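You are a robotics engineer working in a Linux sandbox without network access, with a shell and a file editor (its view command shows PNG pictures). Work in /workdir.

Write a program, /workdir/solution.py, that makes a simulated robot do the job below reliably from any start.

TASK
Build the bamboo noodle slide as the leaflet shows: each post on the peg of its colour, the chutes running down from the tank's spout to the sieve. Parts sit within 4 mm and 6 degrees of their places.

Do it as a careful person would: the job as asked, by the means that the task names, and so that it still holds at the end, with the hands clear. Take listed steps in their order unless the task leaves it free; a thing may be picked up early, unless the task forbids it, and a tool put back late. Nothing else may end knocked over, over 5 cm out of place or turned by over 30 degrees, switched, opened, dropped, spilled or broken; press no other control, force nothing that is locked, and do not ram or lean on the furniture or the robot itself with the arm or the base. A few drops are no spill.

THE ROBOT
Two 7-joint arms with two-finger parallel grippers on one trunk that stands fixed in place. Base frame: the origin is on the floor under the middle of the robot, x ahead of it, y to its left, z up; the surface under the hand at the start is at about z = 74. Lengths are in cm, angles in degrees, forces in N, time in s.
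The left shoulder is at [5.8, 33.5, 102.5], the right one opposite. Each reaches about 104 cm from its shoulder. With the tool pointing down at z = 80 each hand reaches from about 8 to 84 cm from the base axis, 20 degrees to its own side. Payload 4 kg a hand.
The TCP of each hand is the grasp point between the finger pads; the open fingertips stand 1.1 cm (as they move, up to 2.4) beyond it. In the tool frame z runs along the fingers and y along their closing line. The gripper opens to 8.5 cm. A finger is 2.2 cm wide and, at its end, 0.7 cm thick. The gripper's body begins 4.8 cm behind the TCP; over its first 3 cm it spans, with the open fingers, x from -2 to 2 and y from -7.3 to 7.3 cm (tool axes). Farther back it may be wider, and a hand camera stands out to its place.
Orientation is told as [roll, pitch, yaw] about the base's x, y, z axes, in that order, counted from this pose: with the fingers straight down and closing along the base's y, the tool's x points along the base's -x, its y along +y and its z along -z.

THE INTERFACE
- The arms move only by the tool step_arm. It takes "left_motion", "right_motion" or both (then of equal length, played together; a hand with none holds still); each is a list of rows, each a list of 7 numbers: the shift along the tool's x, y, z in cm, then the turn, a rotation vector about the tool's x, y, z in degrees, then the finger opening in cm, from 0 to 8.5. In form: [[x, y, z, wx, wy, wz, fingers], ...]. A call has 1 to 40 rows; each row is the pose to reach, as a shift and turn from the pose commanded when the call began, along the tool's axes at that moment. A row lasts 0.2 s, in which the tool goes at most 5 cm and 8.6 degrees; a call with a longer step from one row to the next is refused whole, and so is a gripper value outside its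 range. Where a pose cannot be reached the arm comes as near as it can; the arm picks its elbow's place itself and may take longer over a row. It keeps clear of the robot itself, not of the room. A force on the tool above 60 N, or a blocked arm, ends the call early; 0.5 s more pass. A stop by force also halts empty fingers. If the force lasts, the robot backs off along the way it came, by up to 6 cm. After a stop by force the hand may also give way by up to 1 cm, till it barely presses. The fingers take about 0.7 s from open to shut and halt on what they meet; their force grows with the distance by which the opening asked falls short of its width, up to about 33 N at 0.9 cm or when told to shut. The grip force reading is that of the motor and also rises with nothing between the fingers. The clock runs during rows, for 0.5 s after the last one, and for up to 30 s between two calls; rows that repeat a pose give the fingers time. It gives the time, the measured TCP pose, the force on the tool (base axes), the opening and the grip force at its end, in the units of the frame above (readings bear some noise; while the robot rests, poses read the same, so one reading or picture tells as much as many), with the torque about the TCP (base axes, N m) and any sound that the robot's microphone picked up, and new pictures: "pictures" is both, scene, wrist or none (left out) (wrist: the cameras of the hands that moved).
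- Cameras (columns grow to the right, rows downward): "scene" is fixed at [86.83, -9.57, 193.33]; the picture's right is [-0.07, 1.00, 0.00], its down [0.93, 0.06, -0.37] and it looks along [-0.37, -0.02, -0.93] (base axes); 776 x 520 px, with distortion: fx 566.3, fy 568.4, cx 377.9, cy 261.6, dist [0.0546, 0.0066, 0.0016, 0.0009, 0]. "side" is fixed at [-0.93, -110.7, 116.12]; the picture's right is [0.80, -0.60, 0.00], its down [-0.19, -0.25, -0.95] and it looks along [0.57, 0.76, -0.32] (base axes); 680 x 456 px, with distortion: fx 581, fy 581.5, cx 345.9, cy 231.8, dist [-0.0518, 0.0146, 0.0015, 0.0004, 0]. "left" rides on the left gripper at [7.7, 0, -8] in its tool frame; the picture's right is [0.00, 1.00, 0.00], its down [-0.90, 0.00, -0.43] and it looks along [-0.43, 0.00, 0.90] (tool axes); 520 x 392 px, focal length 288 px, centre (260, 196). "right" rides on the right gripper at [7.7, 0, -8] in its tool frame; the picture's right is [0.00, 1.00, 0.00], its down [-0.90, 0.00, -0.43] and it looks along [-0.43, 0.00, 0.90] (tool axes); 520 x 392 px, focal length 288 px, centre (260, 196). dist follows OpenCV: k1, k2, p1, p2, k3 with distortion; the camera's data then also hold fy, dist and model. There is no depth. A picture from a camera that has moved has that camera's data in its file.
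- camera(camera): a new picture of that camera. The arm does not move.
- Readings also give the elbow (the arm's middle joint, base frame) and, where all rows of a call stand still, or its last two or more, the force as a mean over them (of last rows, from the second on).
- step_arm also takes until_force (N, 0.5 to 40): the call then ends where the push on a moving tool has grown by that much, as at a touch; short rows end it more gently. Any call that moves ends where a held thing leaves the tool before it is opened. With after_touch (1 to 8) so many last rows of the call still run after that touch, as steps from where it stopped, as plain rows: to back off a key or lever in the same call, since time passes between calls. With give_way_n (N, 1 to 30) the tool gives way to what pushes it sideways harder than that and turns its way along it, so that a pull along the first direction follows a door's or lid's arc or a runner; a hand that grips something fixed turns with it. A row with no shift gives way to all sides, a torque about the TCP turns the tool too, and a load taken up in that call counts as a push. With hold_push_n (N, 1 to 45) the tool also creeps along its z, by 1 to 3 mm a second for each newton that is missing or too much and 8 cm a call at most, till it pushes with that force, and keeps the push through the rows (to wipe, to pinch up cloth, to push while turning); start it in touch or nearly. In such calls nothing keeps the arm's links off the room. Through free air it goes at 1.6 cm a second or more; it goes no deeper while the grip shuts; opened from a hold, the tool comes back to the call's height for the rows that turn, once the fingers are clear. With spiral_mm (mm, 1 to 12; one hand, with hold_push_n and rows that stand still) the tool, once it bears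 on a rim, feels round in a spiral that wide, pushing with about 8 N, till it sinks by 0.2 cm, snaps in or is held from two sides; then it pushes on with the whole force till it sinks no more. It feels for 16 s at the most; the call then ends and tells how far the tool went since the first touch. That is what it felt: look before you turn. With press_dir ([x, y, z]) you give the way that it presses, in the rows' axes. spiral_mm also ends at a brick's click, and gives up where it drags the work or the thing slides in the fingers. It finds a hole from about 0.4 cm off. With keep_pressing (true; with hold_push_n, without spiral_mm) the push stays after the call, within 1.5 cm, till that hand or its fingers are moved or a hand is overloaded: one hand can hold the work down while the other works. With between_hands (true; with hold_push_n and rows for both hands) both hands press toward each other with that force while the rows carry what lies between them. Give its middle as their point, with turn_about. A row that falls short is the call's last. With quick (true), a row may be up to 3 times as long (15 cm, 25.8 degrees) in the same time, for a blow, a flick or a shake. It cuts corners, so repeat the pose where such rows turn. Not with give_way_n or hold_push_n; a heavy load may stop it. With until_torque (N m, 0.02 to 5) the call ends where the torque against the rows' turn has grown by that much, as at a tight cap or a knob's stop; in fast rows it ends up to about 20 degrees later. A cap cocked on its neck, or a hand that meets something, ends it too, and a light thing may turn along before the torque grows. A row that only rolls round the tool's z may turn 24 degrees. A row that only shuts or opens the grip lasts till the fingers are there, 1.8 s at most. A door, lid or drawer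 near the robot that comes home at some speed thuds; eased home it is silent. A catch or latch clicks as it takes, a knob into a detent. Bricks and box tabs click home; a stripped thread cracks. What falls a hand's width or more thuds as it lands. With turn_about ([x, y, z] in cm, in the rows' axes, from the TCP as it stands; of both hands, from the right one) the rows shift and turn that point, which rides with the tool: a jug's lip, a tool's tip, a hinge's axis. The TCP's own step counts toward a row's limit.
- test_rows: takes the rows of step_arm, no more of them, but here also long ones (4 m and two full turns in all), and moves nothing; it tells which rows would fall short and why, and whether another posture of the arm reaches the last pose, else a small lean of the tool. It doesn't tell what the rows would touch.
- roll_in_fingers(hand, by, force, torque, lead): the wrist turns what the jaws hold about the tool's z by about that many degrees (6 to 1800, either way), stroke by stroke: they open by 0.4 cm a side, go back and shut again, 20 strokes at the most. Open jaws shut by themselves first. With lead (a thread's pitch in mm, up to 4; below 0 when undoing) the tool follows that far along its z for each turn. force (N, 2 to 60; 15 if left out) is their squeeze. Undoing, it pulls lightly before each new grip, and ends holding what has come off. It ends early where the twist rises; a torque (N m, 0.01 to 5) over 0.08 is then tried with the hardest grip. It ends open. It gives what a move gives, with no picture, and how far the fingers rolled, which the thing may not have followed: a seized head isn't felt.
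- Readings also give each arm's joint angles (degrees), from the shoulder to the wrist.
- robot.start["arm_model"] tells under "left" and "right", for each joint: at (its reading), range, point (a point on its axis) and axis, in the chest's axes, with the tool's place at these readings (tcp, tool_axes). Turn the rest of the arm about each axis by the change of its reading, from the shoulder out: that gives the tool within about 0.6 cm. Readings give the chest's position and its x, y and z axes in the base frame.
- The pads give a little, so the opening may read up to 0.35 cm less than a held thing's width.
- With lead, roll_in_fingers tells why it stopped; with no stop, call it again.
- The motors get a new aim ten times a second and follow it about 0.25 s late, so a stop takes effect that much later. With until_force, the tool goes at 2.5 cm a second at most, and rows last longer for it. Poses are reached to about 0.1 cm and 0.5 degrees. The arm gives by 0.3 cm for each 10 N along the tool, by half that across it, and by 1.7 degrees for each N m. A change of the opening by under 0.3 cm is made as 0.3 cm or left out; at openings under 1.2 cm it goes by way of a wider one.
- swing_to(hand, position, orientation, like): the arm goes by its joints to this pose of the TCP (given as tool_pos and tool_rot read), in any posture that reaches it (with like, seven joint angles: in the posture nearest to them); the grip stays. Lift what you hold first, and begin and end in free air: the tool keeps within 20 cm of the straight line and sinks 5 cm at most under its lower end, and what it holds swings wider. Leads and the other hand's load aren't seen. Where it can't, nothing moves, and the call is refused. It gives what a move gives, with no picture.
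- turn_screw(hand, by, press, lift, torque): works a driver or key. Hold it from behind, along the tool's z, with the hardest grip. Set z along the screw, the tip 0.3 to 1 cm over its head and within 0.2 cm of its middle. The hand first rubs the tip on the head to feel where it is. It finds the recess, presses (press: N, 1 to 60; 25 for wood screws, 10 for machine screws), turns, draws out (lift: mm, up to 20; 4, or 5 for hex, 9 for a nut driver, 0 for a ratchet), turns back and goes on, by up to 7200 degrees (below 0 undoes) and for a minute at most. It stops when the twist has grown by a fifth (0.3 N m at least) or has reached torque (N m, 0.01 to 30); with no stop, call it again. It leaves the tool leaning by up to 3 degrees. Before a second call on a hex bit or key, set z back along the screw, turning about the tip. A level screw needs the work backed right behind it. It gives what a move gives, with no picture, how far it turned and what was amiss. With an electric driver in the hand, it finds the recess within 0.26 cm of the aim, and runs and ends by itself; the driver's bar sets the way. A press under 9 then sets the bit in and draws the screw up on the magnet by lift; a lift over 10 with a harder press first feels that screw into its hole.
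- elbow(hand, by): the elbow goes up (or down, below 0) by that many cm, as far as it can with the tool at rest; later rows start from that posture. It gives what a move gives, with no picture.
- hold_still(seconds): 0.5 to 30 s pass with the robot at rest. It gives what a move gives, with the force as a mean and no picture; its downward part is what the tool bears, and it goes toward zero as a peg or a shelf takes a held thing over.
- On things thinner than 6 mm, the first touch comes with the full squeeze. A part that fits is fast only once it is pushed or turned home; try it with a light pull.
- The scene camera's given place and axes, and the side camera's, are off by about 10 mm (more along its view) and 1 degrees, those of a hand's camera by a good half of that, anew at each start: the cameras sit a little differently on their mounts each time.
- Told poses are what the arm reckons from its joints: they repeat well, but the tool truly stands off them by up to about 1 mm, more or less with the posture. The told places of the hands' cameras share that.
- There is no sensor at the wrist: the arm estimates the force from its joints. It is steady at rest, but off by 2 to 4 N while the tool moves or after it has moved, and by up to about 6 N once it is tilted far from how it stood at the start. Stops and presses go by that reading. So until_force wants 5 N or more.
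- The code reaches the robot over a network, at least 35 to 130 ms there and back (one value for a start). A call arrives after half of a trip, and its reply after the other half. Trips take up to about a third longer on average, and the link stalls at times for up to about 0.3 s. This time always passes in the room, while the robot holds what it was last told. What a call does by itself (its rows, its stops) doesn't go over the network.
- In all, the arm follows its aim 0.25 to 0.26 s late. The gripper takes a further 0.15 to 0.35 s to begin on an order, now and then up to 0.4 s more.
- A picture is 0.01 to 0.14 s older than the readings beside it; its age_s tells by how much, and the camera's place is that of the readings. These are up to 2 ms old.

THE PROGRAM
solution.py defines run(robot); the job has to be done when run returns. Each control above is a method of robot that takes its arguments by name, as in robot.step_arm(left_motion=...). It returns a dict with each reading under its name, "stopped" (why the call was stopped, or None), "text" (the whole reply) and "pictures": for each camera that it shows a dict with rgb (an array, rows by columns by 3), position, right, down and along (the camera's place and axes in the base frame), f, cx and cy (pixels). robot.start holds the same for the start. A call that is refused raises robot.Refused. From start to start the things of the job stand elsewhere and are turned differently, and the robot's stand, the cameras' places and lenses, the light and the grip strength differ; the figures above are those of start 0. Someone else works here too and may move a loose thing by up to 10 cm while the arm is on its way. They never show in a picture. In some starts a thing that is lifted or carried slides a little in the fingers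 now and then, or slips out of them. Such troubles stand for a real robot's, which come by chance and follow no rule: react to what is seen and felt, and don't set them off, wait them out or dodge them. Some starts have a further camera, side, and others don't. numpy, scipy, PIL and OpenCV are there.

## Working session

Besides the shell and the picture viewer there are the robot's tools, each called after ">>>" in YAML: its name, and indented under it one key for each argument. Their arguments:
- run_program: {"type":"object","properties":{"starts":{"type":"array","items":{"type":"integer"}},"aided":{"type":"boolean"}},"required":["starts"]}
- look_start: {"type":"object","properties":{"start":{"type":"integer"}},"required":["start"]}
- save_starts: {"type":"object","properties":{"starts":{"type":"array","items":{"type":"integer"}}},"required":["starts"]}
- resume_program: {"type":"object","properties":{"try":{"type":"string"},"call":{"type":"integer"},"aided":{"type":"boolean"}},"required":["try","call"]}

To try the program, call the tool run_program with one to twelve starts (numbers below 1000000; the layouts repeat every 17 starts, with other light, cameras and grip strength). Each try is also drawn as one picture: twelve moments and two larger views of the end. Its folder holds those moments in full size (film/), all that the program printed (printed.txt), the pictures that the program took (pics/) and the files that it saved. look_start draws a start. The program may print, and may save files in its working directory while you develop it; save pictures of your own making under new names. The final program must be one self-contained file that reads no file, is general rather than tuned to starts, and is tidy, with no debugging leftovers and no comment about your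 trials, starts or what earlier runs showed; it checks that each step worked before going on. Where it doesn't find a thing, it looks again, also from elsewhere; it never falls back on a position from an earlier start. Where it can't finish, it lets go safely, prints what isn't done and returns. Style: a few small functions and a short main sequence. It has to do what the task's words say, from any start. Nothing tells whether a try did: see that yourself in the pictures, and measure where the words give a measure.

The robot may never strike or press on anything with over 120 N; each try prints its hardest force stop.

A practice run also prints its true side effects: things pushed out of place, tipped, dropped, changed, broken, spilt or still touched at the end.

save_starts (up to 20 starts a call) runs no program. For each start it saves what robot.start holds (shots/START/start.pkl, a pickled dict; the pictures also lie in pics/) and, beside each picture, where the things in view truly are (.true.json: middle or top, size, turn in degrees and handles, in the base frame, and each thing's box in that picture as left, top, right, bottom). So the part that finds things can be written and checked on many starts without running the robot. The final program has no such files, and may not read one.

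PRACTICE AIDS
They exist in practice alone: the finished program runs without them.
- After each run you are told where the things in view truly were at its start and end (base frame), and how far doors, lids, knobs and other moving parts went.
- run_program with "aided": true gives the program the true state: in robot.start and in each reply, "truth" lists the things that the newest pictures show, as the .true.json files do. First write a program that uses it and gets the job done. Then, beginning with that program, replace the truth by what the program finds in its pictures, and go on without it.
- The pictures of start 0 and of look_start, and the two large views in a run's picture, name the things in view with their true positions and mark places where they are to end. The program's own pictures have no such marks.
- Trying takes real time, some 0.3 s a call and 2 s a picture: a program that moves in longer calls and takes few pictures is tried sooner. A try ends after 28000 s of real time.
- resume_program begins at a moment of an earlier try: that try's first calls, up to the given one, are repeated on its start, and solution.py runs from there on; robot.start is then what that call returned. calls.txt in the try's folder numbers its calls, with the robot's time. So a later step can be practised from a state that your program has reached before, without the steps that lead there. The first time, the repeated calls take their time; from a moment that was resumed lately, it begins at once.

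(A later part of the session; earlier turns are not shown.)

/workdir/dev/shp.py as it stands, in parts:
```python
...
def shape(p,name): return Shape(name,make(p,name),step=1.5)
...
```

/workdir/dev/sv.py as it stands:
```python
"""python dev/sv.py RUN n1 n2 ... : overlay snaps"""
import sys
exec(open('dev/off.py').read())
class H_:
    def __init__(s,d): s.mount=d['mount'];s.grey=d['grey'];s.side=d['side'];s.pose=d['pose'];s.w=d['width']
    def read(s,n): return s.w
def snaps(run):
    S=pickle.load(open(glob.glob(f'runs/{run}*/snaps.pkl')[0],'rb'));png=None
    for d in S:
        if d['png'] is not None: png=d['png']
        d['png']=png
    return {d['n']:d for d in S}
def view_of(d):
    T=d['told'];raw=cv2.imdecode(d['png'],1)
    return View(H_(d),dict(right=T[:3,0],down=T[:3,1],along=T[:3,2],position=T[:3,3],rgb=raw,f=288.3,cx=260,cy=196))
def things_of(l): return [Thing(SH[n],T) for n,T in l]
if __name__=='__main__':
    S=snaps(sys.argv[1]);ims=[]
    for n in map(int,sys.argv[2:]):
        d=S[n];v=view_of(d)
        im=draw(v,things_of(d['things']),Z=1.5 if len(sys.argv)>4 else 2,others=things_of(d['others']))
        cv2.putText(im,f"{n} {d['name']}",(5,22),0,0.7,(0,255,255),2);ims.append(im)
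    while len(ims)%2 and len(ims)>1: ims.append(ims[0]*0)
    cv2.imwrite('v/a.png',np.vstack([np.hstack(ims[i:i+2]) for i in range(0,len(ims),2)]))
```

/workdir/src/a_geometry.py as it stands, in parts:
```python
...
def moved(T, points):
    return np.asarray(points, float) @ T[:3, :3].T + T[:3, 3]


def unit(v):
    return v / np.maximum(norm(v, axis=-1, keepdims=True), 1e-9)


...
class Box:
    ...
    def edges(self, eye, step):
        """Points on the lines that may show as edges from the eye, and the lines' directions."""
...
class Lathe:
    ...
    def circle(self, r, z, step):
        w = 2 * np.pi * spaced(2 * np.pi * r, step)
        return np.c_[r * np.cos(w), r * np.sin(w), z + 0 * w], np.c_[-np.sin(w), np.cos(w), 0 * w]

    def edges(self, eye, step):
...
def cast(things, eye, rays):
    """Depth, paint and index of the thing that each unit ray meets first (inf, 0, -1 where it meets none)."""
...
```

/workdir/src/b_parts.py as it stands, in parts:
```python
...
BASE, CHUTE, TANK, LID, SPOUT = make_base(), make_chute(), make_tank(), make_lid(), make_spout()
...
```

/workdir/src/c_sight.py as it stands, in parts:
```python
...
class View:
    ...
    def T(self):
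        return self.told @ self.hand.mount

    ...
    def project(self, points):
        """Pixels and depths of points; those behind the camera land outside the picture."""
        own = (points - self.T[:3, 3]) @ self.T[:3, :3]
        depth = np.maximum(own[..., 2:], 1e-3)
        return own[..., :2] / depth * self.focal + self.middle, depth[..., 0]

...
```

View /workdir/v/l2.png

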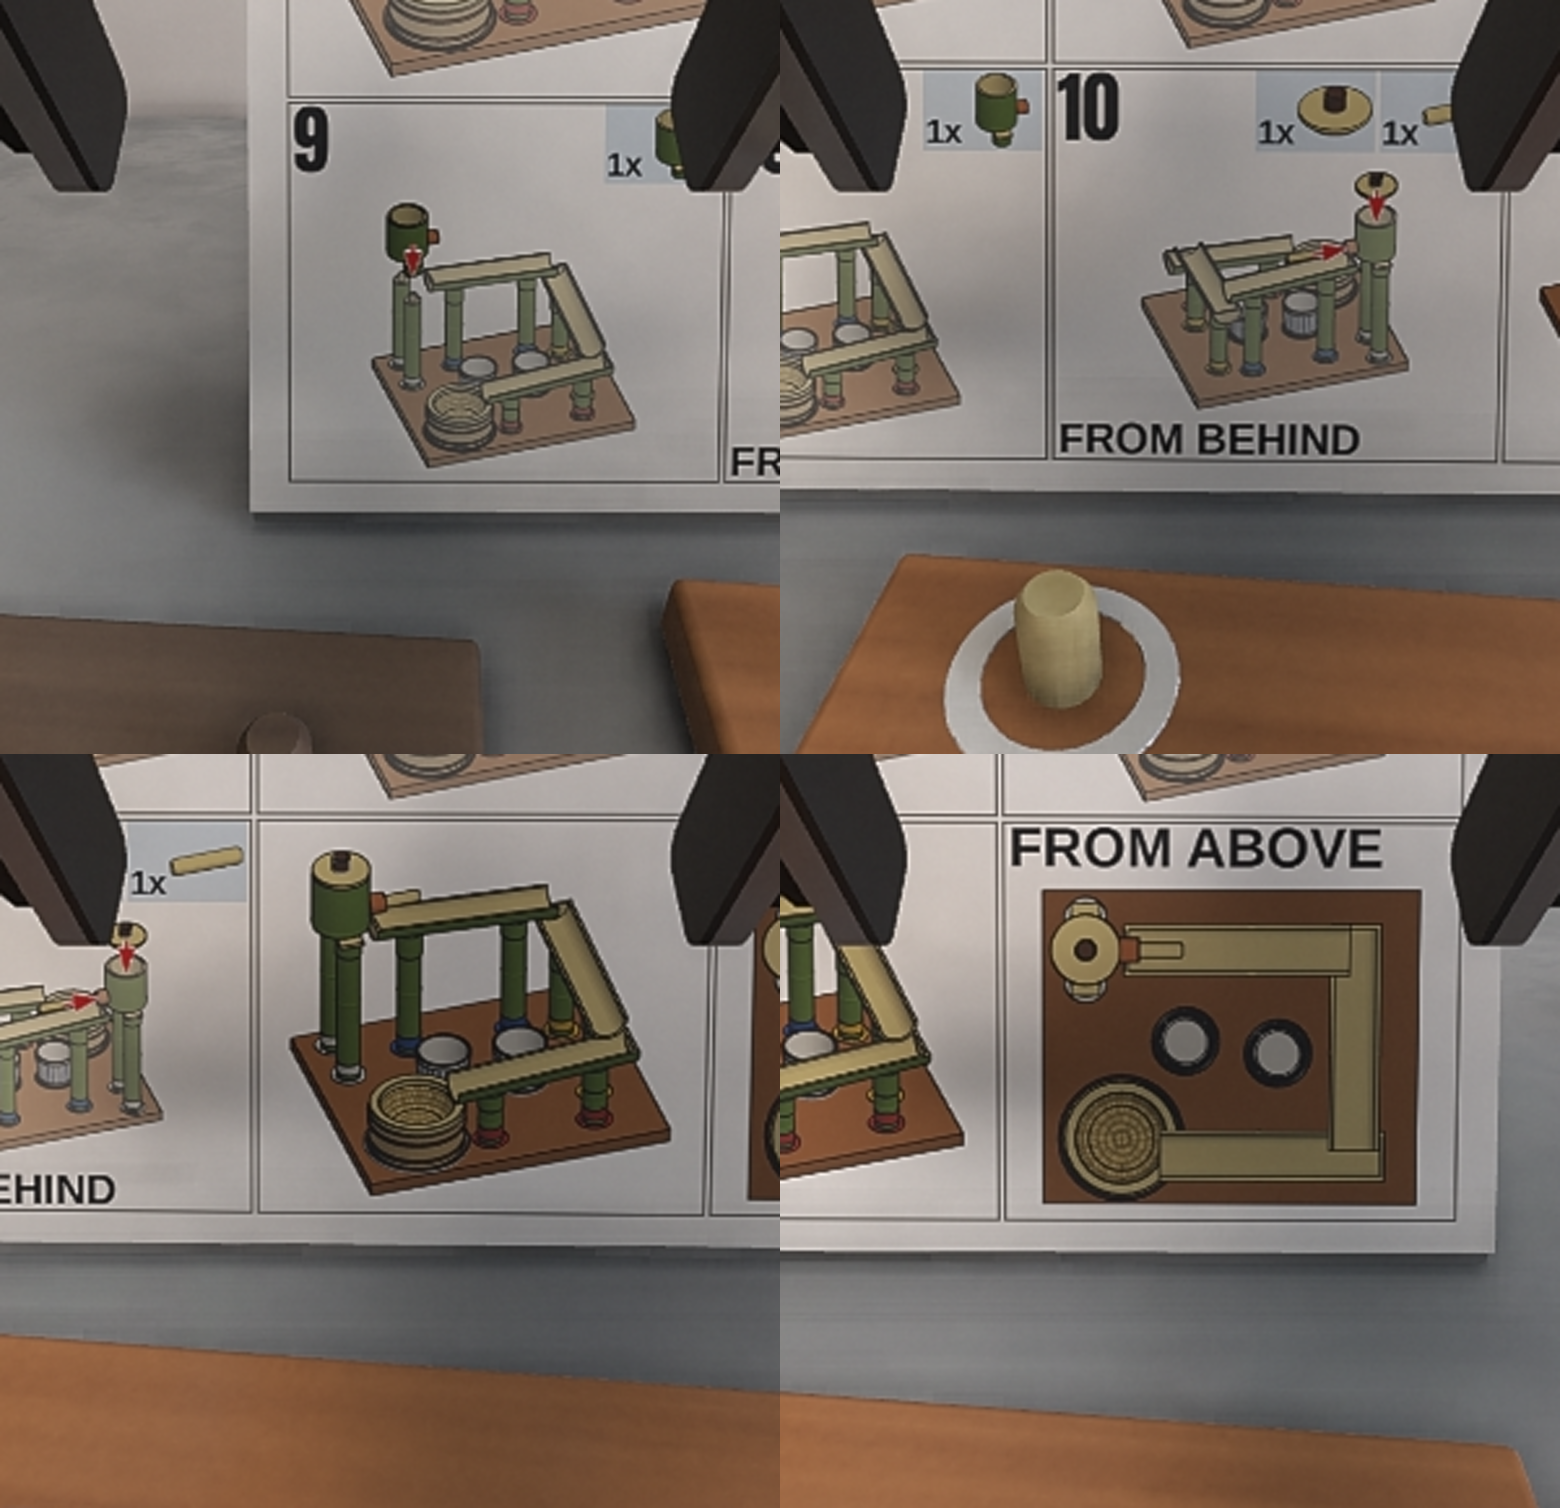

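```bash
cd /workdir; python dev/sv.py 011_start0 84 86 87 85
```

```text
(no output)
```

View /workdir/v/a.png

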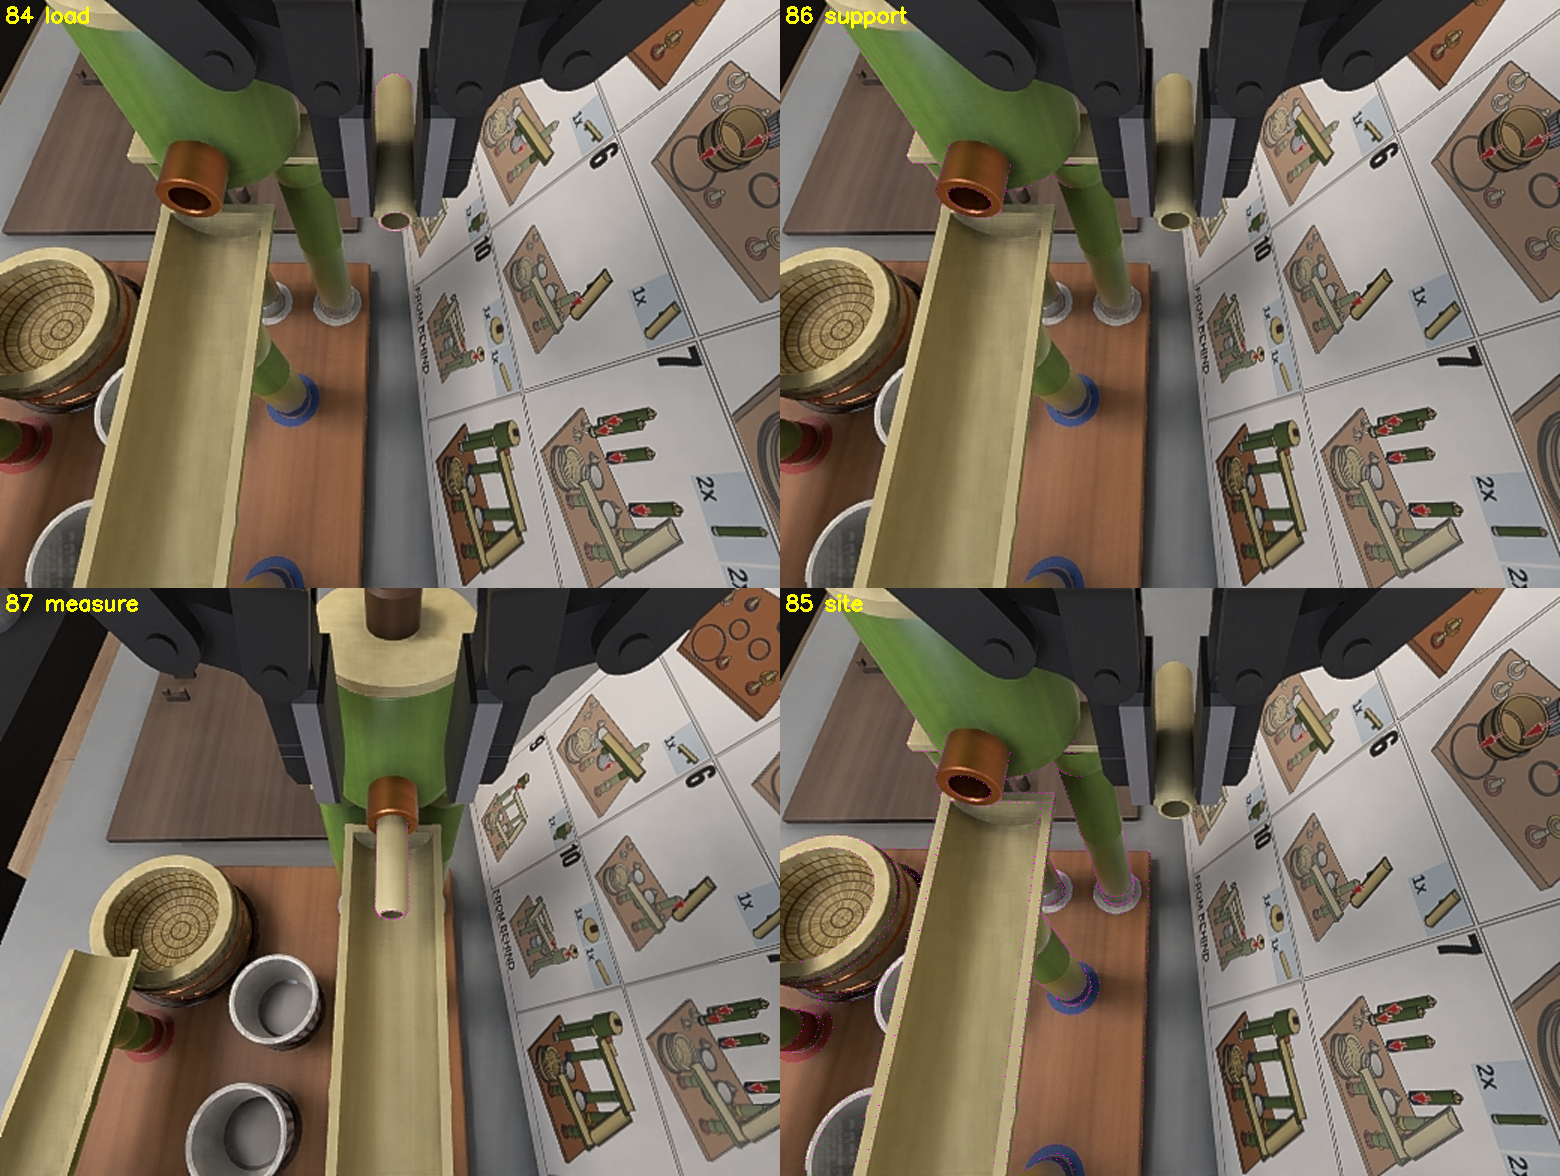

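```bash
cd /workdir; python dev/sv.py 012_start3 83 84 85 86
```

```text
(no output)
```

View /workdir/v/a.png

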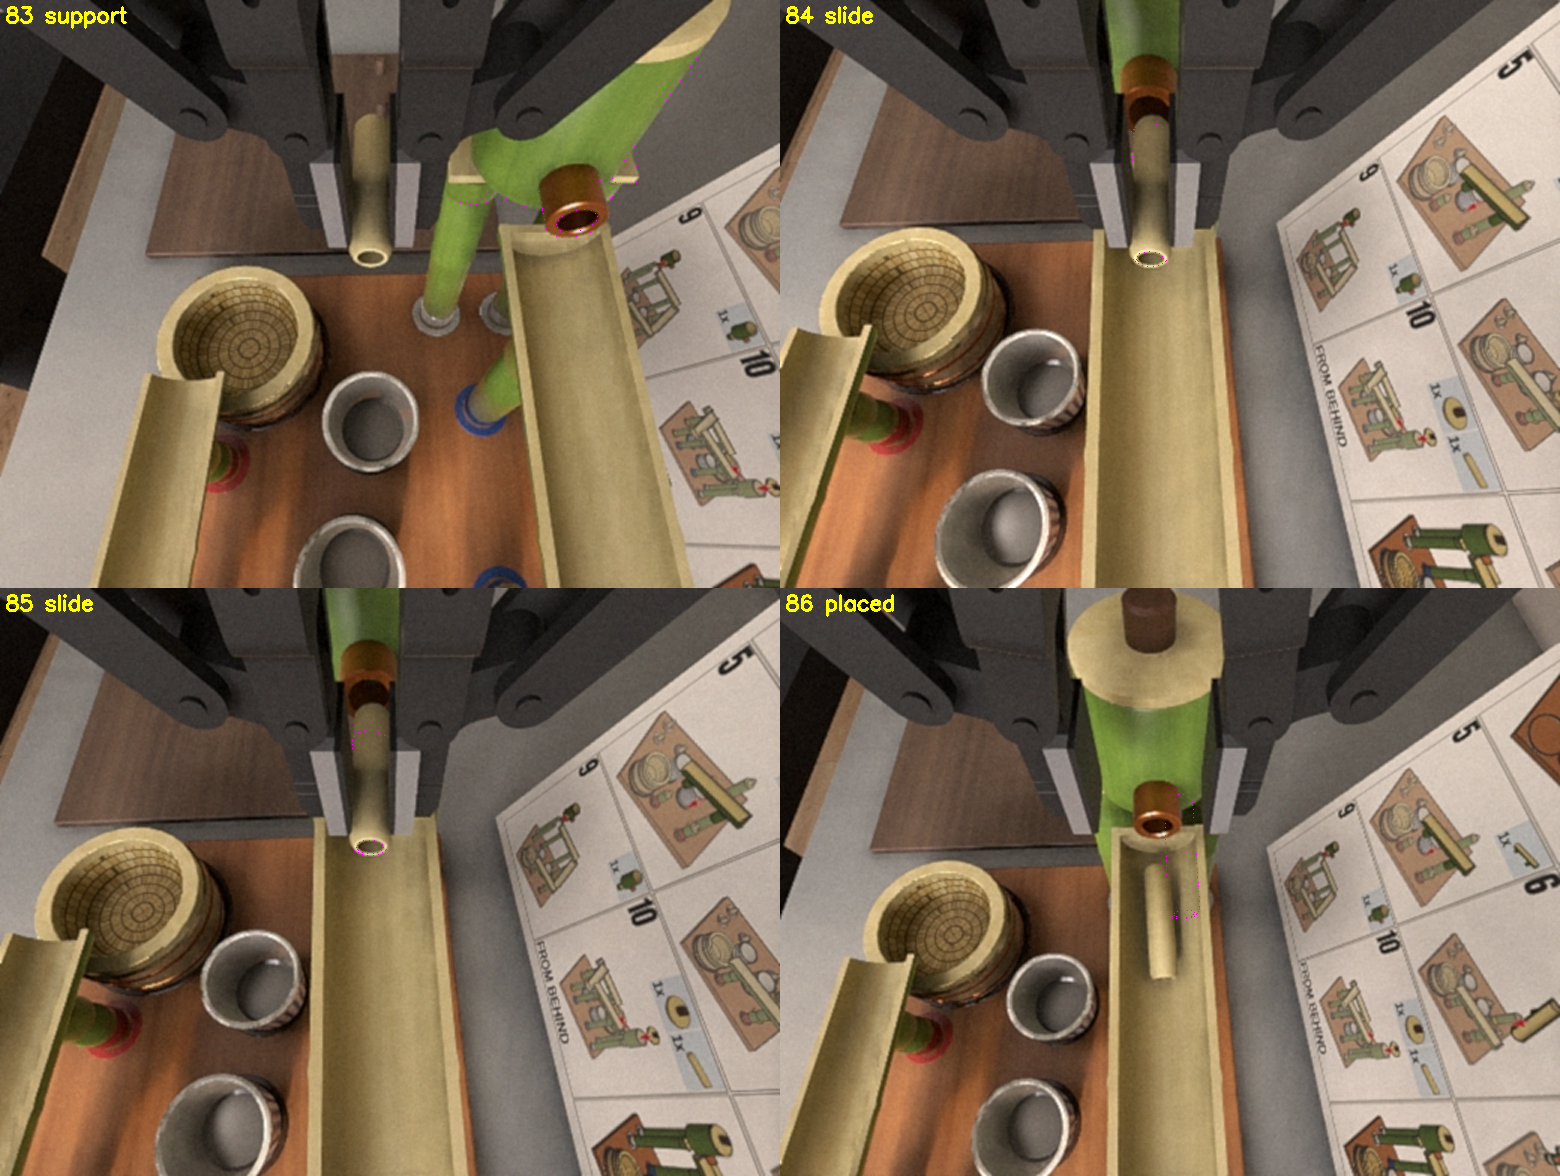

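```bash
cd /workdir; cat > dev/z2.py <<'EOF'
import sys
argv=sys.argv[:];sys.argv=sys.argv[:1]
exec(open('dev/sv.py').read().split("if __name__")[0])
def zoom(v,p,R,things,others=(),size=520,label=''):
    u,dp=v.project(p);r=R*v.focal/dp;k=size/2/r
    M=np.array([[-k,0,size/2+k*u[0]],[0,-k,size/2+k*u[1]]])
    raw=(255*(v.raw[:,:,::-1]/255)**0.6).astype('u1')
    im=cv2.warpAffine(raw,M,(size,size),flags=cv2.INTER_CUBIC)
    for t,c in zip(things,[(255,0,255),(255,255,0),(0,0,255)]):
        pts,_=t.edges(v.T[:3,3],0.08)
        eye=v.T[:3,3];vis=cast([t],eye,unit(pts-eye))[0]>norm(pts-eye,axis=1)-0.05
        for q in v.project(pts[vis])[0]:
            if np.abs(q).max()<2000: cv2.circle(im,tuple((M@np.r_[q,1]).round().astype(int)),1,c,-1)
    cv2.putText(im,label,(5,22),0,0.7,(0,255,255),2);return im
if __name__=='__main__':
    ims=[]
    for run,ns in (('012_start3',(81,83,84)),('011_start0',(84,86,87))):
        S=snaps(run)
        for n in ns:
            d=S[n];v=view_of(d);th=things_of(d['things'])
            p=th[-1].centre if th[-1].shape is SPOUT else moved(th[0].T,(4,0,3.4))
            ims.append(zoom(v,p,3.5 if th[-1].shape is SPOUT else 2,th,label=f'{run} {n}'))
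            print(run,n,[ (t.shape.name,t.centre,t.T[:3,2],t.T[:3,0]) for t in th], d['pose'][:3,3])
    cv2.imwrite('v/a.png',np.vstack([np.hstack(ims[i:i+3]) for i in range(0,len(ims),3)]))
EOF
python dev/z2.py
```

```text
012_start3 81 [('spout', array([ 50.46, -15.15,  95.19]), array([-0.02, -1.  , -0.  ]), array([ 0.01,  0.  , -1.  ]))] [ 50.42 -16.4   97.38]
012_start3 83 [('tank', array([ 57.43, -12.01,  94.5 ]), array([ 0., -0.,  1.]), array([-0.03, -1.  , -0.  ]))] [ 50.42 -16.4   97.38]
012_start3 84 [('tank', array([ 57.43, -12.01,  94.5 ]), array([ 0., -0.,  1.]), array([-0.03, -1.  , -0.  ])), ('spout', array([ 57.35, -17.57,  93.8 ]), array([-0.03, -1.  , -0.  ]), array([-0.,  0., -1.]))] [ 57.31 -18.82  96.  ]
011_start0 84 [('spout', array([ 63.67, -11.24,  95.81]), array([ 0.01,  1.  , -0.02]), array([ 0.  , -0.02, -1.  ]))] [ 63.61 -12.51  97.68]
011_start0 86 [('tank', array([57.09, -8.1 , 94.69]), array([ 0., -0.,  1.]), array([-0.01, -1.  , -0.  ]))] [ 63.61 -12.51  97.68]
011_start0 87 [('spout', array([ 57.  , -12.93,  94.17]), array([0.02, 1.  , 0.  ]), array([-0.,  0., -1.]))] [ 57.08 -13.04 100.54]
```

View /workdir/v/a.png

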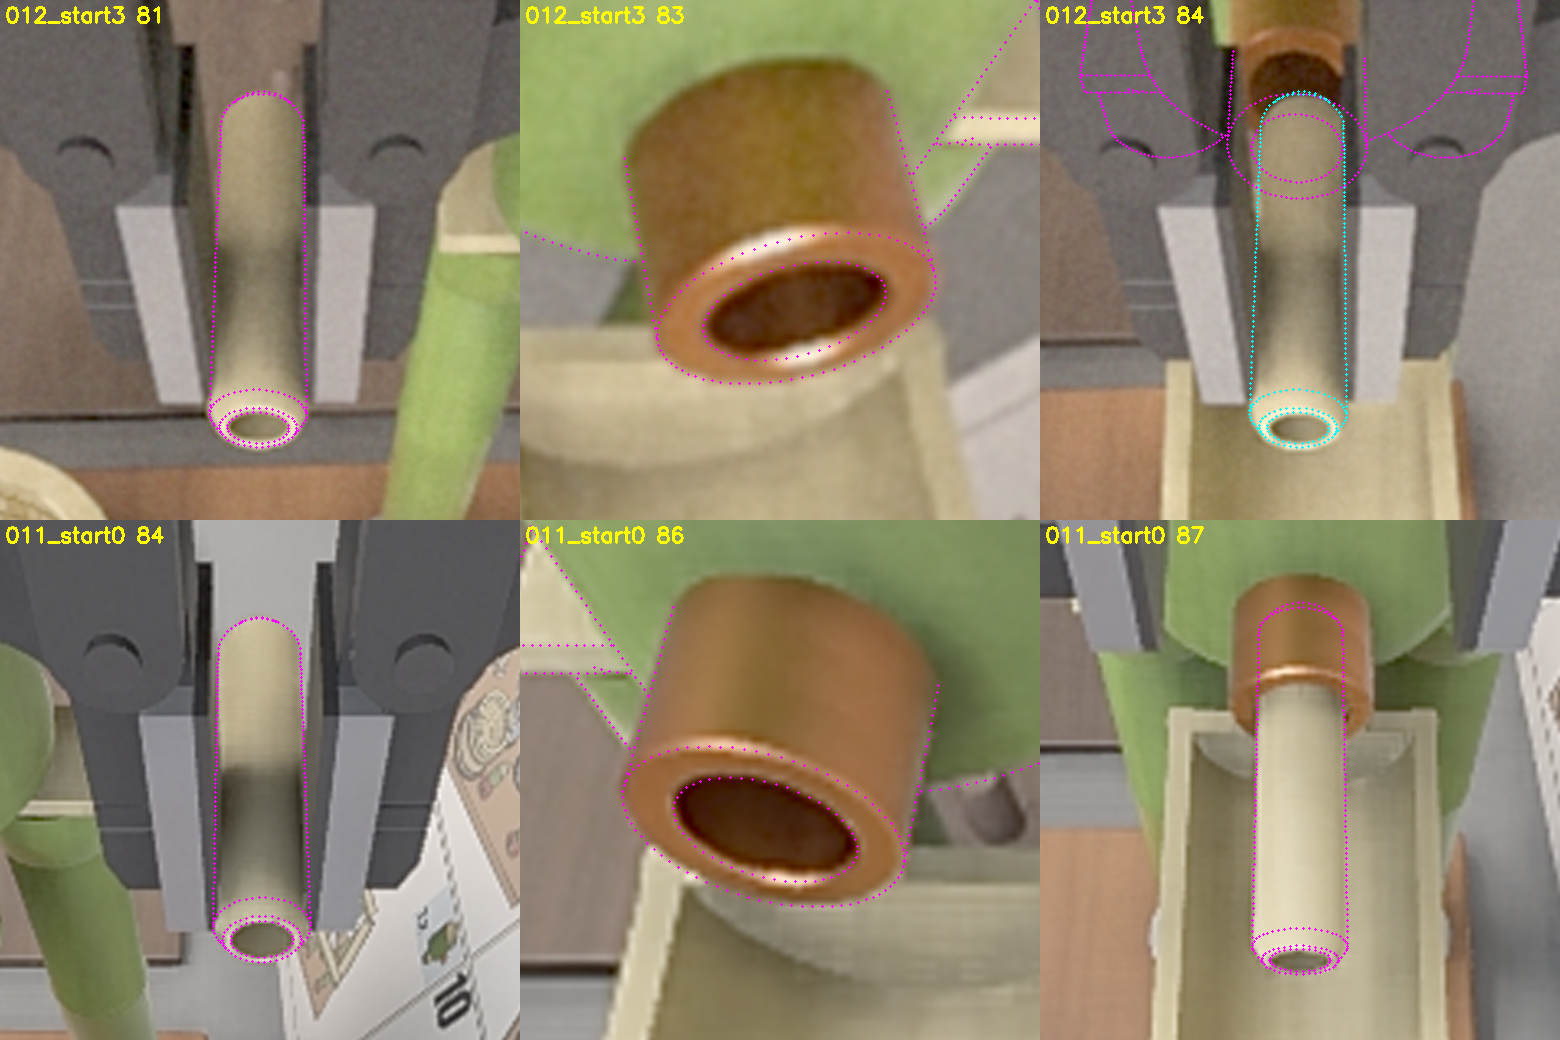

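```bash
cd /workdir; for s in 1 2 3 4 5 6; do echo == $s; awk '/STEP 17/{exit} 1' runs/012_start$s/log.txt | grep -E "TROUBLE|MISS|gone|^\[[0-9]+ [0-9]+s\] base" | cut -c1-170 | head -24; done
```

```text
== 1
[37 86s] base base [ 50.59 -24.81  75.68] yaw -89.2 tilt 0.0 [ 25.  -83.5  92.   35.5] leaflet [ 76.16 -21.09  87.46] yaw -8.2 tilt 0.0 post tray [45.98  7.34 74.95] yaw 
[145 331s] MISS (0, 0)
[151 341s] MISS (0, 0)
[157 352s] MISS (0.22, 0)
[175 384s] MISS (0, 0)
[181 394s] MISS (0, 0)
[187 403s] MISS (0.22, 0)
[193 413s] MISS (0.22, 180)
[199 422s] MISS (0.22, 60)
[205 432s] MISS (0.22, 240)
[211 441s] MISS (0.22, 120)
[217 450s] MISS (0.22, 300)
[218 451s] TROUBLE 9 the chute does not go home
== 2
[40 95s] base base [41.77 -8.48 75.98] yaw -89.7 tilt 0.0 [ 19.5 -69.   92.   50.5] leaflet [69.59 -6.67 87.47] yaw -1.3 tilt 0.0 post tray [40.85 22.39 74.97] yaw 0.2 ti
[152 370s] MISS (0, 0)
[155 374s] TROUBLE 8 the base is not where it was
[168 408s] TROUBLE 8 the base is not where it was
[181 443s] TROUBLE 8 the base is not where it was
[195 487s] TROUBLE 8 the base is not where it was
[208 522s] TROUBLE 8 the base is not where it was
[222 562s] TROUBLE 8 the base is not where it was
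[236 601s] TROUBLE 8 the base is not where it was
[250 641s] TROUBLE 8 the base is not where it was
== 3
[38 89s] base base [ 49.15 -23.46  75.69] yaw -90.0 tilt 0.0 [ 25.  -83.5  92.   35.5] leaflet [ 75.99 -26.44  87.46] yaw 3.2 tilt 0.0 post tray [46.    7.46 74.95] yaw 0
[56 152s] TROUBLE 1 the right hand was stopped on its way
== 4
[38 88s] base base [43.56 -9.3  75.71] yaw -87.3 tilt 0.0 [ 24.5 -68.5  92.   50.5] leaflet [72.29 -4.07 87.46] yaw 4.5 tilt 0.0 post tray [45.96 22.34 74.95] yaw 0.0 til
[85 226s] TROUBLE 3 the right hand was stopped on its way
[107 283s] gone 0.0 blue post [50.92 25.38 81.1 ] yaw -180.0 tilt 0.0
[107 283s] gone #20 blue post [50.92 25.38 81.1 ] yaw -180.0 tilt 0.0 true [51.0, 25.4, 81.1] -90.0 0
[107 283s] TROUBLE 4 things have moved
[175 438s] MISS (0, 0)
[181 449s] MISS (0, 0)
[187 459s] MISS (0.22, 0)
[190 463s] TROUBLE 8 the base is not where it was
[198 480s] TROUBLE 8 things have moved
[206 498s] TROUBLE 8 the base is not where it was
[219 528s] TROUBLE 8 the base is not where it was
[232 559s] TROUBLE 8 the base is not where it was
[245 589s] TROUBLE 8 the base is not where it was
[258 620s] TROUBLE 8 the base is not where it was
[271 646s] TROUBLE 8 the base is not where it was
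== 5
[37 88s] base base [ 49.05 -23.31  75.72] yaw -90.4 tilt 0.0 [ 24.5 -83.5  92.   35.5] leaflet [ 74.87 -26.44  87.46] yaw -7.1 tilt 0.0 post tray [45.95  7.35 74.95] yaw 
[149 350s] MISS (0, 0)
[155 360s] MISS (0, 0)
[161 370s] MISS (0.22, 0)
[167 380s] MISS (0.22, 180)
[173 390s] MISS (0.22, 60)
[179 400s] MISS (0.22, 240)
[185 410s] MISS (0.22, 120)
[188 415s] TROUBLE 8 the base is not where it was
[196 434s] TROUBLE 8 things have moved
[203 450s] TROUBLE 8 the base is not where it was
== 6
[37 90s] base base [ 46.56 -23.49  75.7 ] yaw -90.3 tilt 0.0 [ 25.  -84.   92.   35.5] leaflet [ 72.96 -18.63  87.46] yaw 5.1 tilt 0.0 post tray [46.03  7.21 74.94] yaw -
[57 161s] TROUBLE 1 the right hand was stopped on its way
[111 276s] MISS (0, 0)
[139 358s] TROUBLE 5 the left hand was stopped on its way
[189 481s] TROUBLE 8 things have moved
[205 519s] MISS (0, 0)
[211 530s] MISS (0, 0)
[217 540s] MISS (0.22, 0)
[223 551s] MISS (0.22, 180)
[232 565s] TROUBLE 8 the chute did not stay in its place
[280 670s] MISS (0, 0)
[286 680s] MISS (0, 0)
[292 690s] MISS (0.22, 0)
[298 699s] MISS (0.22, 180)
```

```bash
cd /workdir; grep -B4 -A9 "TROUBLE 4 things" runs/012_start4/log.txt | cut -c1-220; echo; grep -B3 -A6 "TROUBLE 8 things" runs/012_start[456]/log.txt | cut -c14-240; echo; sed -n '/STEP 9/,/STEP 10/p' runs/012_start1/log.txt | grep -v travel| cut -c1-220 | head -24; python dev/sv.py 012_start4 20
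```

```text
[106 283s] travel left [47.55 11.89 82.62] None [ 0.05  0.04  0.1  -0.05 -0.22  0.14] [ 25.1  36.7  -2.5  99.8   2.1  43.8 -43.5]
[107 283s] measure #19 0.51 [-0.1  -0.03  0.    0.    0.    0.  ] red post [47.45 11.86 77.3 ] yaw 179.9 tilt 0.0 true [47.6, 11.9, 77.3] 151.0 0
[107 283s] gone 0.0 blue post [50.92 25.38 81.1 ] yaw -180.0 tilt 0.0
[107 283s] gone #20 blue post [50.92 25.38 81.1 ] yaw -180.0 tilt 0.0 true [51.0, 25.4, 81.1] -90.0 0
[107 283s] TROUBLE 4 things have moved
[108 287s] travel left [55.45 25.38 96.53] None [ 0.02 -0.06 -0.14 -0.    0.4  -0.1 ] [  6.6  27.   -3.5  86.5   2.5  62.7 -10.9]
[110 291s] travel left [53.25 38.6  98.84] None [ 0.06 -0.03  0.09  0.16 -0.23 -0.06] [ -6.   28.9  13.4  80.8 -17.8  77.8 -57.1]
[112 298s] travel left [50.13 20.92 96.53] None [-0.01  0.02  0.   -0.12 -0.08  0.01] [ -5.6  26.9 -27.5  90.4   9.5  65.1  76.8]
[113 298s] search 0.39 blue post [50.93 25.41 81.19] yaw 179.7 tilt 0.2 true [51.0, 25.4, 81.1] -90.0 0
[113 298s] plan 4 left 2.5 red post [47.45 11.86 77.3 ] yaw 179.9 tilt 0.0 [ 47.29  11.77  78.09   7.49 -13.   209.94] [ 34.72 -18.62  78.92 -10.12 -11.07 137.56] False
[114 307s] travel left [46.28 11.19 82.44] None [-0.02  0.03 -0.03 -0.18  0.13 -0.09] [ 43.2  33.7   7.7 109.7  18.5  32.3 -82.2]
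[115 307s] measure #21 0.45 [ 0.07 -0.   -0.   -0.   -0.    0.01] red post [47.52 11.86 77.3 ] yaw 179.9 tilt 0.0 true [47.6, 11.9, 77.3] 151.0 0
[117 311s] grasp None 2.4 2.38 30.0 [-0.02 -0.05  0.07  0.23 -0.21 -0.13]
[119 317s] travel left [ 34.72 -18.72  82.94] None [ 0.16 -0.03  0.15  0.07  0.5   0.34] [ 67.4  46.6  -1.7  80.   20.4  50.  -83.7]

t4/log.txt-[196 478s] plan 8 right 0.3 chute [ 43.55 -40.56  77.27] yaw 89.8 tilt 0.0 [ 43.55 -38.88  79.65  -0.     0.    89.82] [ 33.93 -11.84  84.45  -0.    -0.    90.92] False
t4/log.txt-[197 480s] travel right [ 43.55 -38.88  84.15] None [-0.01 -0.02 -0.03 -0.2   0.2  -0.28] [ -1.4  26.6  10.5 116.3  -8.   37.6 -72.7]
t4/log.txt-[198 480s] measure #53 0.76 [-0.88 -0.28  0.    0.   -0.   -0.83] chute [ 42.66 -40.84  77.27] yaw 89.0 tilt 0.0 true [42.7, -40.8, 77.2] 89.0 0
t4/log.txt:[198 480s] TROUBLE 8 things have moved
t4/log.txt-[198 480s] plan 8 right 0.9 chute [ 42.66 -40.84  77.27] yaw 89.0 tilt 0.0 [ 42.64 -42.37  79.65   0.     0.   268.99] [ 33.98 -15.04  84.45  -0.    -0.   270.92] False
t4/log.txt-[199 486s] travel right [ 42.64 -42.37  84.15] None [-0.   -0.05 -0.02 -0.1   0.    0.29] [-42.3  32.8 -39.1 115.1  30.2  42.5  73.5]
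t4/log.txt-[201 488s] measure #54 0.79 [0.04 0.05 0.   0.   0.   0.02] chute [ 42.7  -40.79  77.27] yaw 89.0 tilt 0.0 true [42.7, -40.8, 77.2] 89.0 0
t4/log.txt-[203 492s] grasp None 4.17 4.16 29.9 [ 0.01  0.02  0.01  0.3   0.2  -0.19]
t4/log.txt-[205 498s] travel right [ 41.97 -15.06  87.74] None [ 0.07 -0.01  0.18  0.09  0.2   0.11] [  7.7  27.7 -26.5 109.2  17.2  46.8  47.6]
t4/log.txt-[206 498s] load #55 0.71 [ 0.   -0.03 -0.03  0.    0.02  0.03] 4.17 chute [ 41.87 -13.51  85.22] yaw 90.8 tilt 0.2 true [41.9, -13.5, 85.2] 91.0 0

t5/log.txt-[194 433s] plan 8 right 0.6 chute [43.56  6.43 77.27] yaw -89.9 tilt 0.0 [ 43.57   4.76  79.65  -0.     0.   270.08] [ 39.31 -25.38  84.46  -0.     0.01  87.86] False
t5/log.txt-[195 434s] travel right [43.57  4.76 84.15] None [ 0.05  0.05 -0.08 -0.   -0.4   0.38] [ 32.7  44.  -21.3  84.   17.4  55.5  31.3]
t5/log.txt-[196 434s] measure #66 0.72 [-1.    0.22  0.    0.   -0.    0.94] chute [42.56  6.65 77.27] yaw -89.0 tilt 0.0 true [42.6, 6.7, 77.2] -89.0 0
t5/log.txt:[196 434s] TROUBLE 8 things have moved
t5/log.txt-[196 434s] plan 8 right 0.7 chute [42.56  6.65 77.27] yaw -89.0 tilt 0.0 [ 42.59   4.97  79.65   0.     0.   271.02] [ 39.31 -25.38  84.46  -0.     0.01  87.86] False
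t5/log.txt-[197 436s] travel right [42.59  4.97 84.15] None [ 0.04  0.01  0.08  0.2   0.   -0.18] [ 33.7  43.5 -21.3  85.4  18.1  54.6  31. ]
t5/log.txt-[198 436s] measure #67 0.73 [-0.02  0.01 -0.   -0.   -0.    0.01] chute [42.54  6.66 77.27] yaw -89.0 tilt 0.0 true [42.6, 6.7, 77.2] -89.0 0
t5/log.txt-[200 440s] grasp None 4.17 4.16 29.4 [-0.09 -0.1  -0.01 -0.21  0.3  -0.16]
t5/log.txt-[202 450s] travel right [ 47.21 -25.47  87.77] None [ 0.08  0.02  0.    0.1  -0.09  0.02] [ 27.2  27.7  23.7 106.6 -14.   49.  -88.5]
t5/log.txt-[203 450s] load #68 0.78 [-0.02  0.16 -0.03 -0.01 -0.05 -0.06] 4.17 chute [ 47.   -27.05  85.41] yaw 87.9 tilt 0.1 true [47.1, -27.1, 85.3] 88.0 0

t6/log.txt-[186 473s] travel left [ 42.  62. 108.] None [-0.28 -0.11  0.21  0.2   0.1   0.2 ] [-24.3  21.7  22.8  74.7  -8.5  85.3  46.5]
t6/log.txt-[187 479s] travel right [ 46.81 -53.55  84.15] None [ 0.15 -0.09  0.11 -0.29 -0.21 -0.06] [  7.   43.6  54.6 102.6 -42.2  57.1 -23.1]
t6/log.txt-[189 481s] measure #41 0.01 [-0.33  0.06  0.    0.   -0.   -0.51] chute [ 46.53 -55.17  77.27] yaw 91.3 tilt 0.0 
t6/log.txt:[189 481s] TROUBLE 8 things have moved
t6/log.txt-[190 485s] travel right [ 36.25 -63.79  98.84] None [ 0.06  0.01  0.06 -0.05  0.22  0.12] [-28.6  22.1  36.7  95.4 -26.7  71.6 -66.9]
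t6/log.txt-[192 492s] travel right [ 50.79 -53.62  96.53] None [-0.04 -0.04  0.06  0.01 -0.32 -0.11] [-25.8  27.2   0.9  86.2  -3.2  64.3  48.1]
t6/log.txt-[194 496s] travel right [ 39.82 -43.55  98.84] None [ 0.01 -0.05  0.02  0.04  0.13 -0.12] [-25.6   5.3 -17.9 114.2  14.2  53.8 120.3]
t6/log.txt-[195 496s] search 0.63 chute [ 37.29 -53.38  77.21] yaw 77.9 tilt 0.3 true [37.3, -53.2, 77.2] 78.0 0
t6/log.txt-[195 496s] plan 8 right 1.0 chute [ 37.29 -53.38  77.27] yaw 77.9 tilt 0.0 [ 36.97 -54.87  79.65  -0.     0.   257.91] [ 37.52 -28.61  84.5   -0.04   0.   269.68] False
t6/log.txt-[196 503s] travel right [ 36.97 -54.87  84.15] None [ 0.04 -0.01  0.05  0.12  0.08  0.11] [-38.5  26.8  -4.2 116.1   3.3  37.1 110. ]

[165 364s] STEP 9
[165 364s] plan 9 right 2.9 chute [ 54.04 -54.14  77.27] yaw 90.1 tilt 0.0 [ 54.03 -52.47  79.65   0.    -0.    90.11] [ 48.76 -35.89  88.21  -0.02  -0.01 178.4 ] False
[167 368s] measure #52 0.64 [-0.04  0.02  0.   -0.   -0.   -0.09] chute [ 53.99 -54.12  77.27] yaw 90.0 tilt 0.0 true [54.0, -54.1, 77.2] 90.0 0
[169 372s] grasp None 4.15 4.16 44.1 [-0.01 -0.06 -0.03  0.   -0.1  -0.08]
[172 378s] load #53 0.77 [-0.05 -0.08 -0.06  0.04 -1.24 -0.19] 4.15 chute [ 50.25 -27.84  89.1 ] yaw 178.5 tilt 0.8 true [50.3, -27.8, 89.1] 179.0 3
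[172 378s] site #54 0.58 [-0.09 -0.06  0.01 -0.    0.   -0.39] base [ 49.69 -25.46  75.67] yaw -92.1 tilt 0.0 true [49.7, -25.5, 75.7] -92.0 0
[172 378s] support #55 0.46 [ 0.01 -0.01 -0.    0.    0.    0.  ] yellow post [ 55.78 -36.19  79.95] yaw 177.9 tilt 0.0 true [55.8, -36.2, 80.0] 17.0 0
[172 378s] support #56 0.47 [-0.06  0.    0.    0.   -0.    0.  ] yellow post [ 44.71 -35.8   79.95] yaw 132.9 tilt 0.0 true [44.8, -35.8, 80.0] -104.0 0
[174 383s] touch True 1.01 [ 1.1  0.4 -1. ] [ 0.08 -0.01  1.01 -0.24 -0.13  0.05]
[175 384s] press 0.98 [-1.6 -1.2 12. ] [ 0.18 -0.03  0.98 -0.45 -0.43  0.05]
[175 384s] MISS (0, 0)
[178 388s] load #57 0.75 [-0.04  0.01 -0.08  0.08 -0.49 -0.01] 4.12 chute [ 50.25 -28.05  89.17] yaw 177.8 tilt 0.5 true [50.3, -28.0, 89.2] 178.0 6
[178 388s] site #58 0.59 [-0.01 -0.03  0.    0.    0.   -0.03] base [ 49.68 -25.48  75.67] yaw -92.1 tilt 0.0 true [49.7, -25.5, 75.7] -92.0 0
[178 388s] support #59 0.47 [-0.01 -0.01 -0.    0.    0.    0.  ] yellow post [ 55.76 -36.24  79.95] yaw 177.9 tilt 0.0 true [55.7, -36.2, 80.0] 16.0 0
[178 388s] support #60 0.46 [ 0.01  0.   -0.    0.   -0.   -0.  ] yellow post [ 44.71 -35.82  79.96] yaw 132.9 tilt 0.0 true [44.8, -35.8, 80.0] -104.0 0
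[180 392s] touch True 1.05 [ 0.9 -0.5  1. ] [ 0.08  0.04  1.05 -0.27 -0.15  0.07]
[181 394s] press 1.04 [ 0.6 -1.  10.8] [ 0.13  0.05  1.04 -0.37 -0.24  0.07]
[181 394s] MISS (0, 0)
[184 397s] load #61 0.74 [-0.01 -0.04 -0.    0.08 -0.29  0.03] 4.12 chute [ 50.29 -27.97  89.17] yaw 177.9 tilt 0.4 true [50.4, -27.9, 89.2] 178.0 6
[184 397s] site #62 0.6 [ 0.01  0.03 -0.   -0.    0.    0.02] base [ 49.69 -25.46  75.67] yaw -92.1 tilt 0.0 true [49.7, -25.5, 75.7] -92.0 0
[184 397s] support #63 0.48 [-0.   -0.01 -0.    0.   -0.    0.  ] yellow post [ 55.77 -36.22  79.95] yaw 177.9 tilt 0.0 true [55.7, -36.2, 80.0] 16.0 0
[184 397s] support #64 0.47 [-0.01 -0.01 -0.   -0.   -0.    0.  ] yellow post [ 44.71 -35.8   79.95] yaw 132.9 tilt 0.0 true [44.8, -35.8, 80.0] -104.0 0
[186 402s] touch True 1.06 [ 0.  -1.4  2.9] [ 0.04 -0.01  1.06 -0.28 -0.16  0.03]
[187 403s] press 1.05 [-1.6 -1.7 12.9] [ 0.08 -0.01  1.05 -0.38 -0.15  0.02]
```

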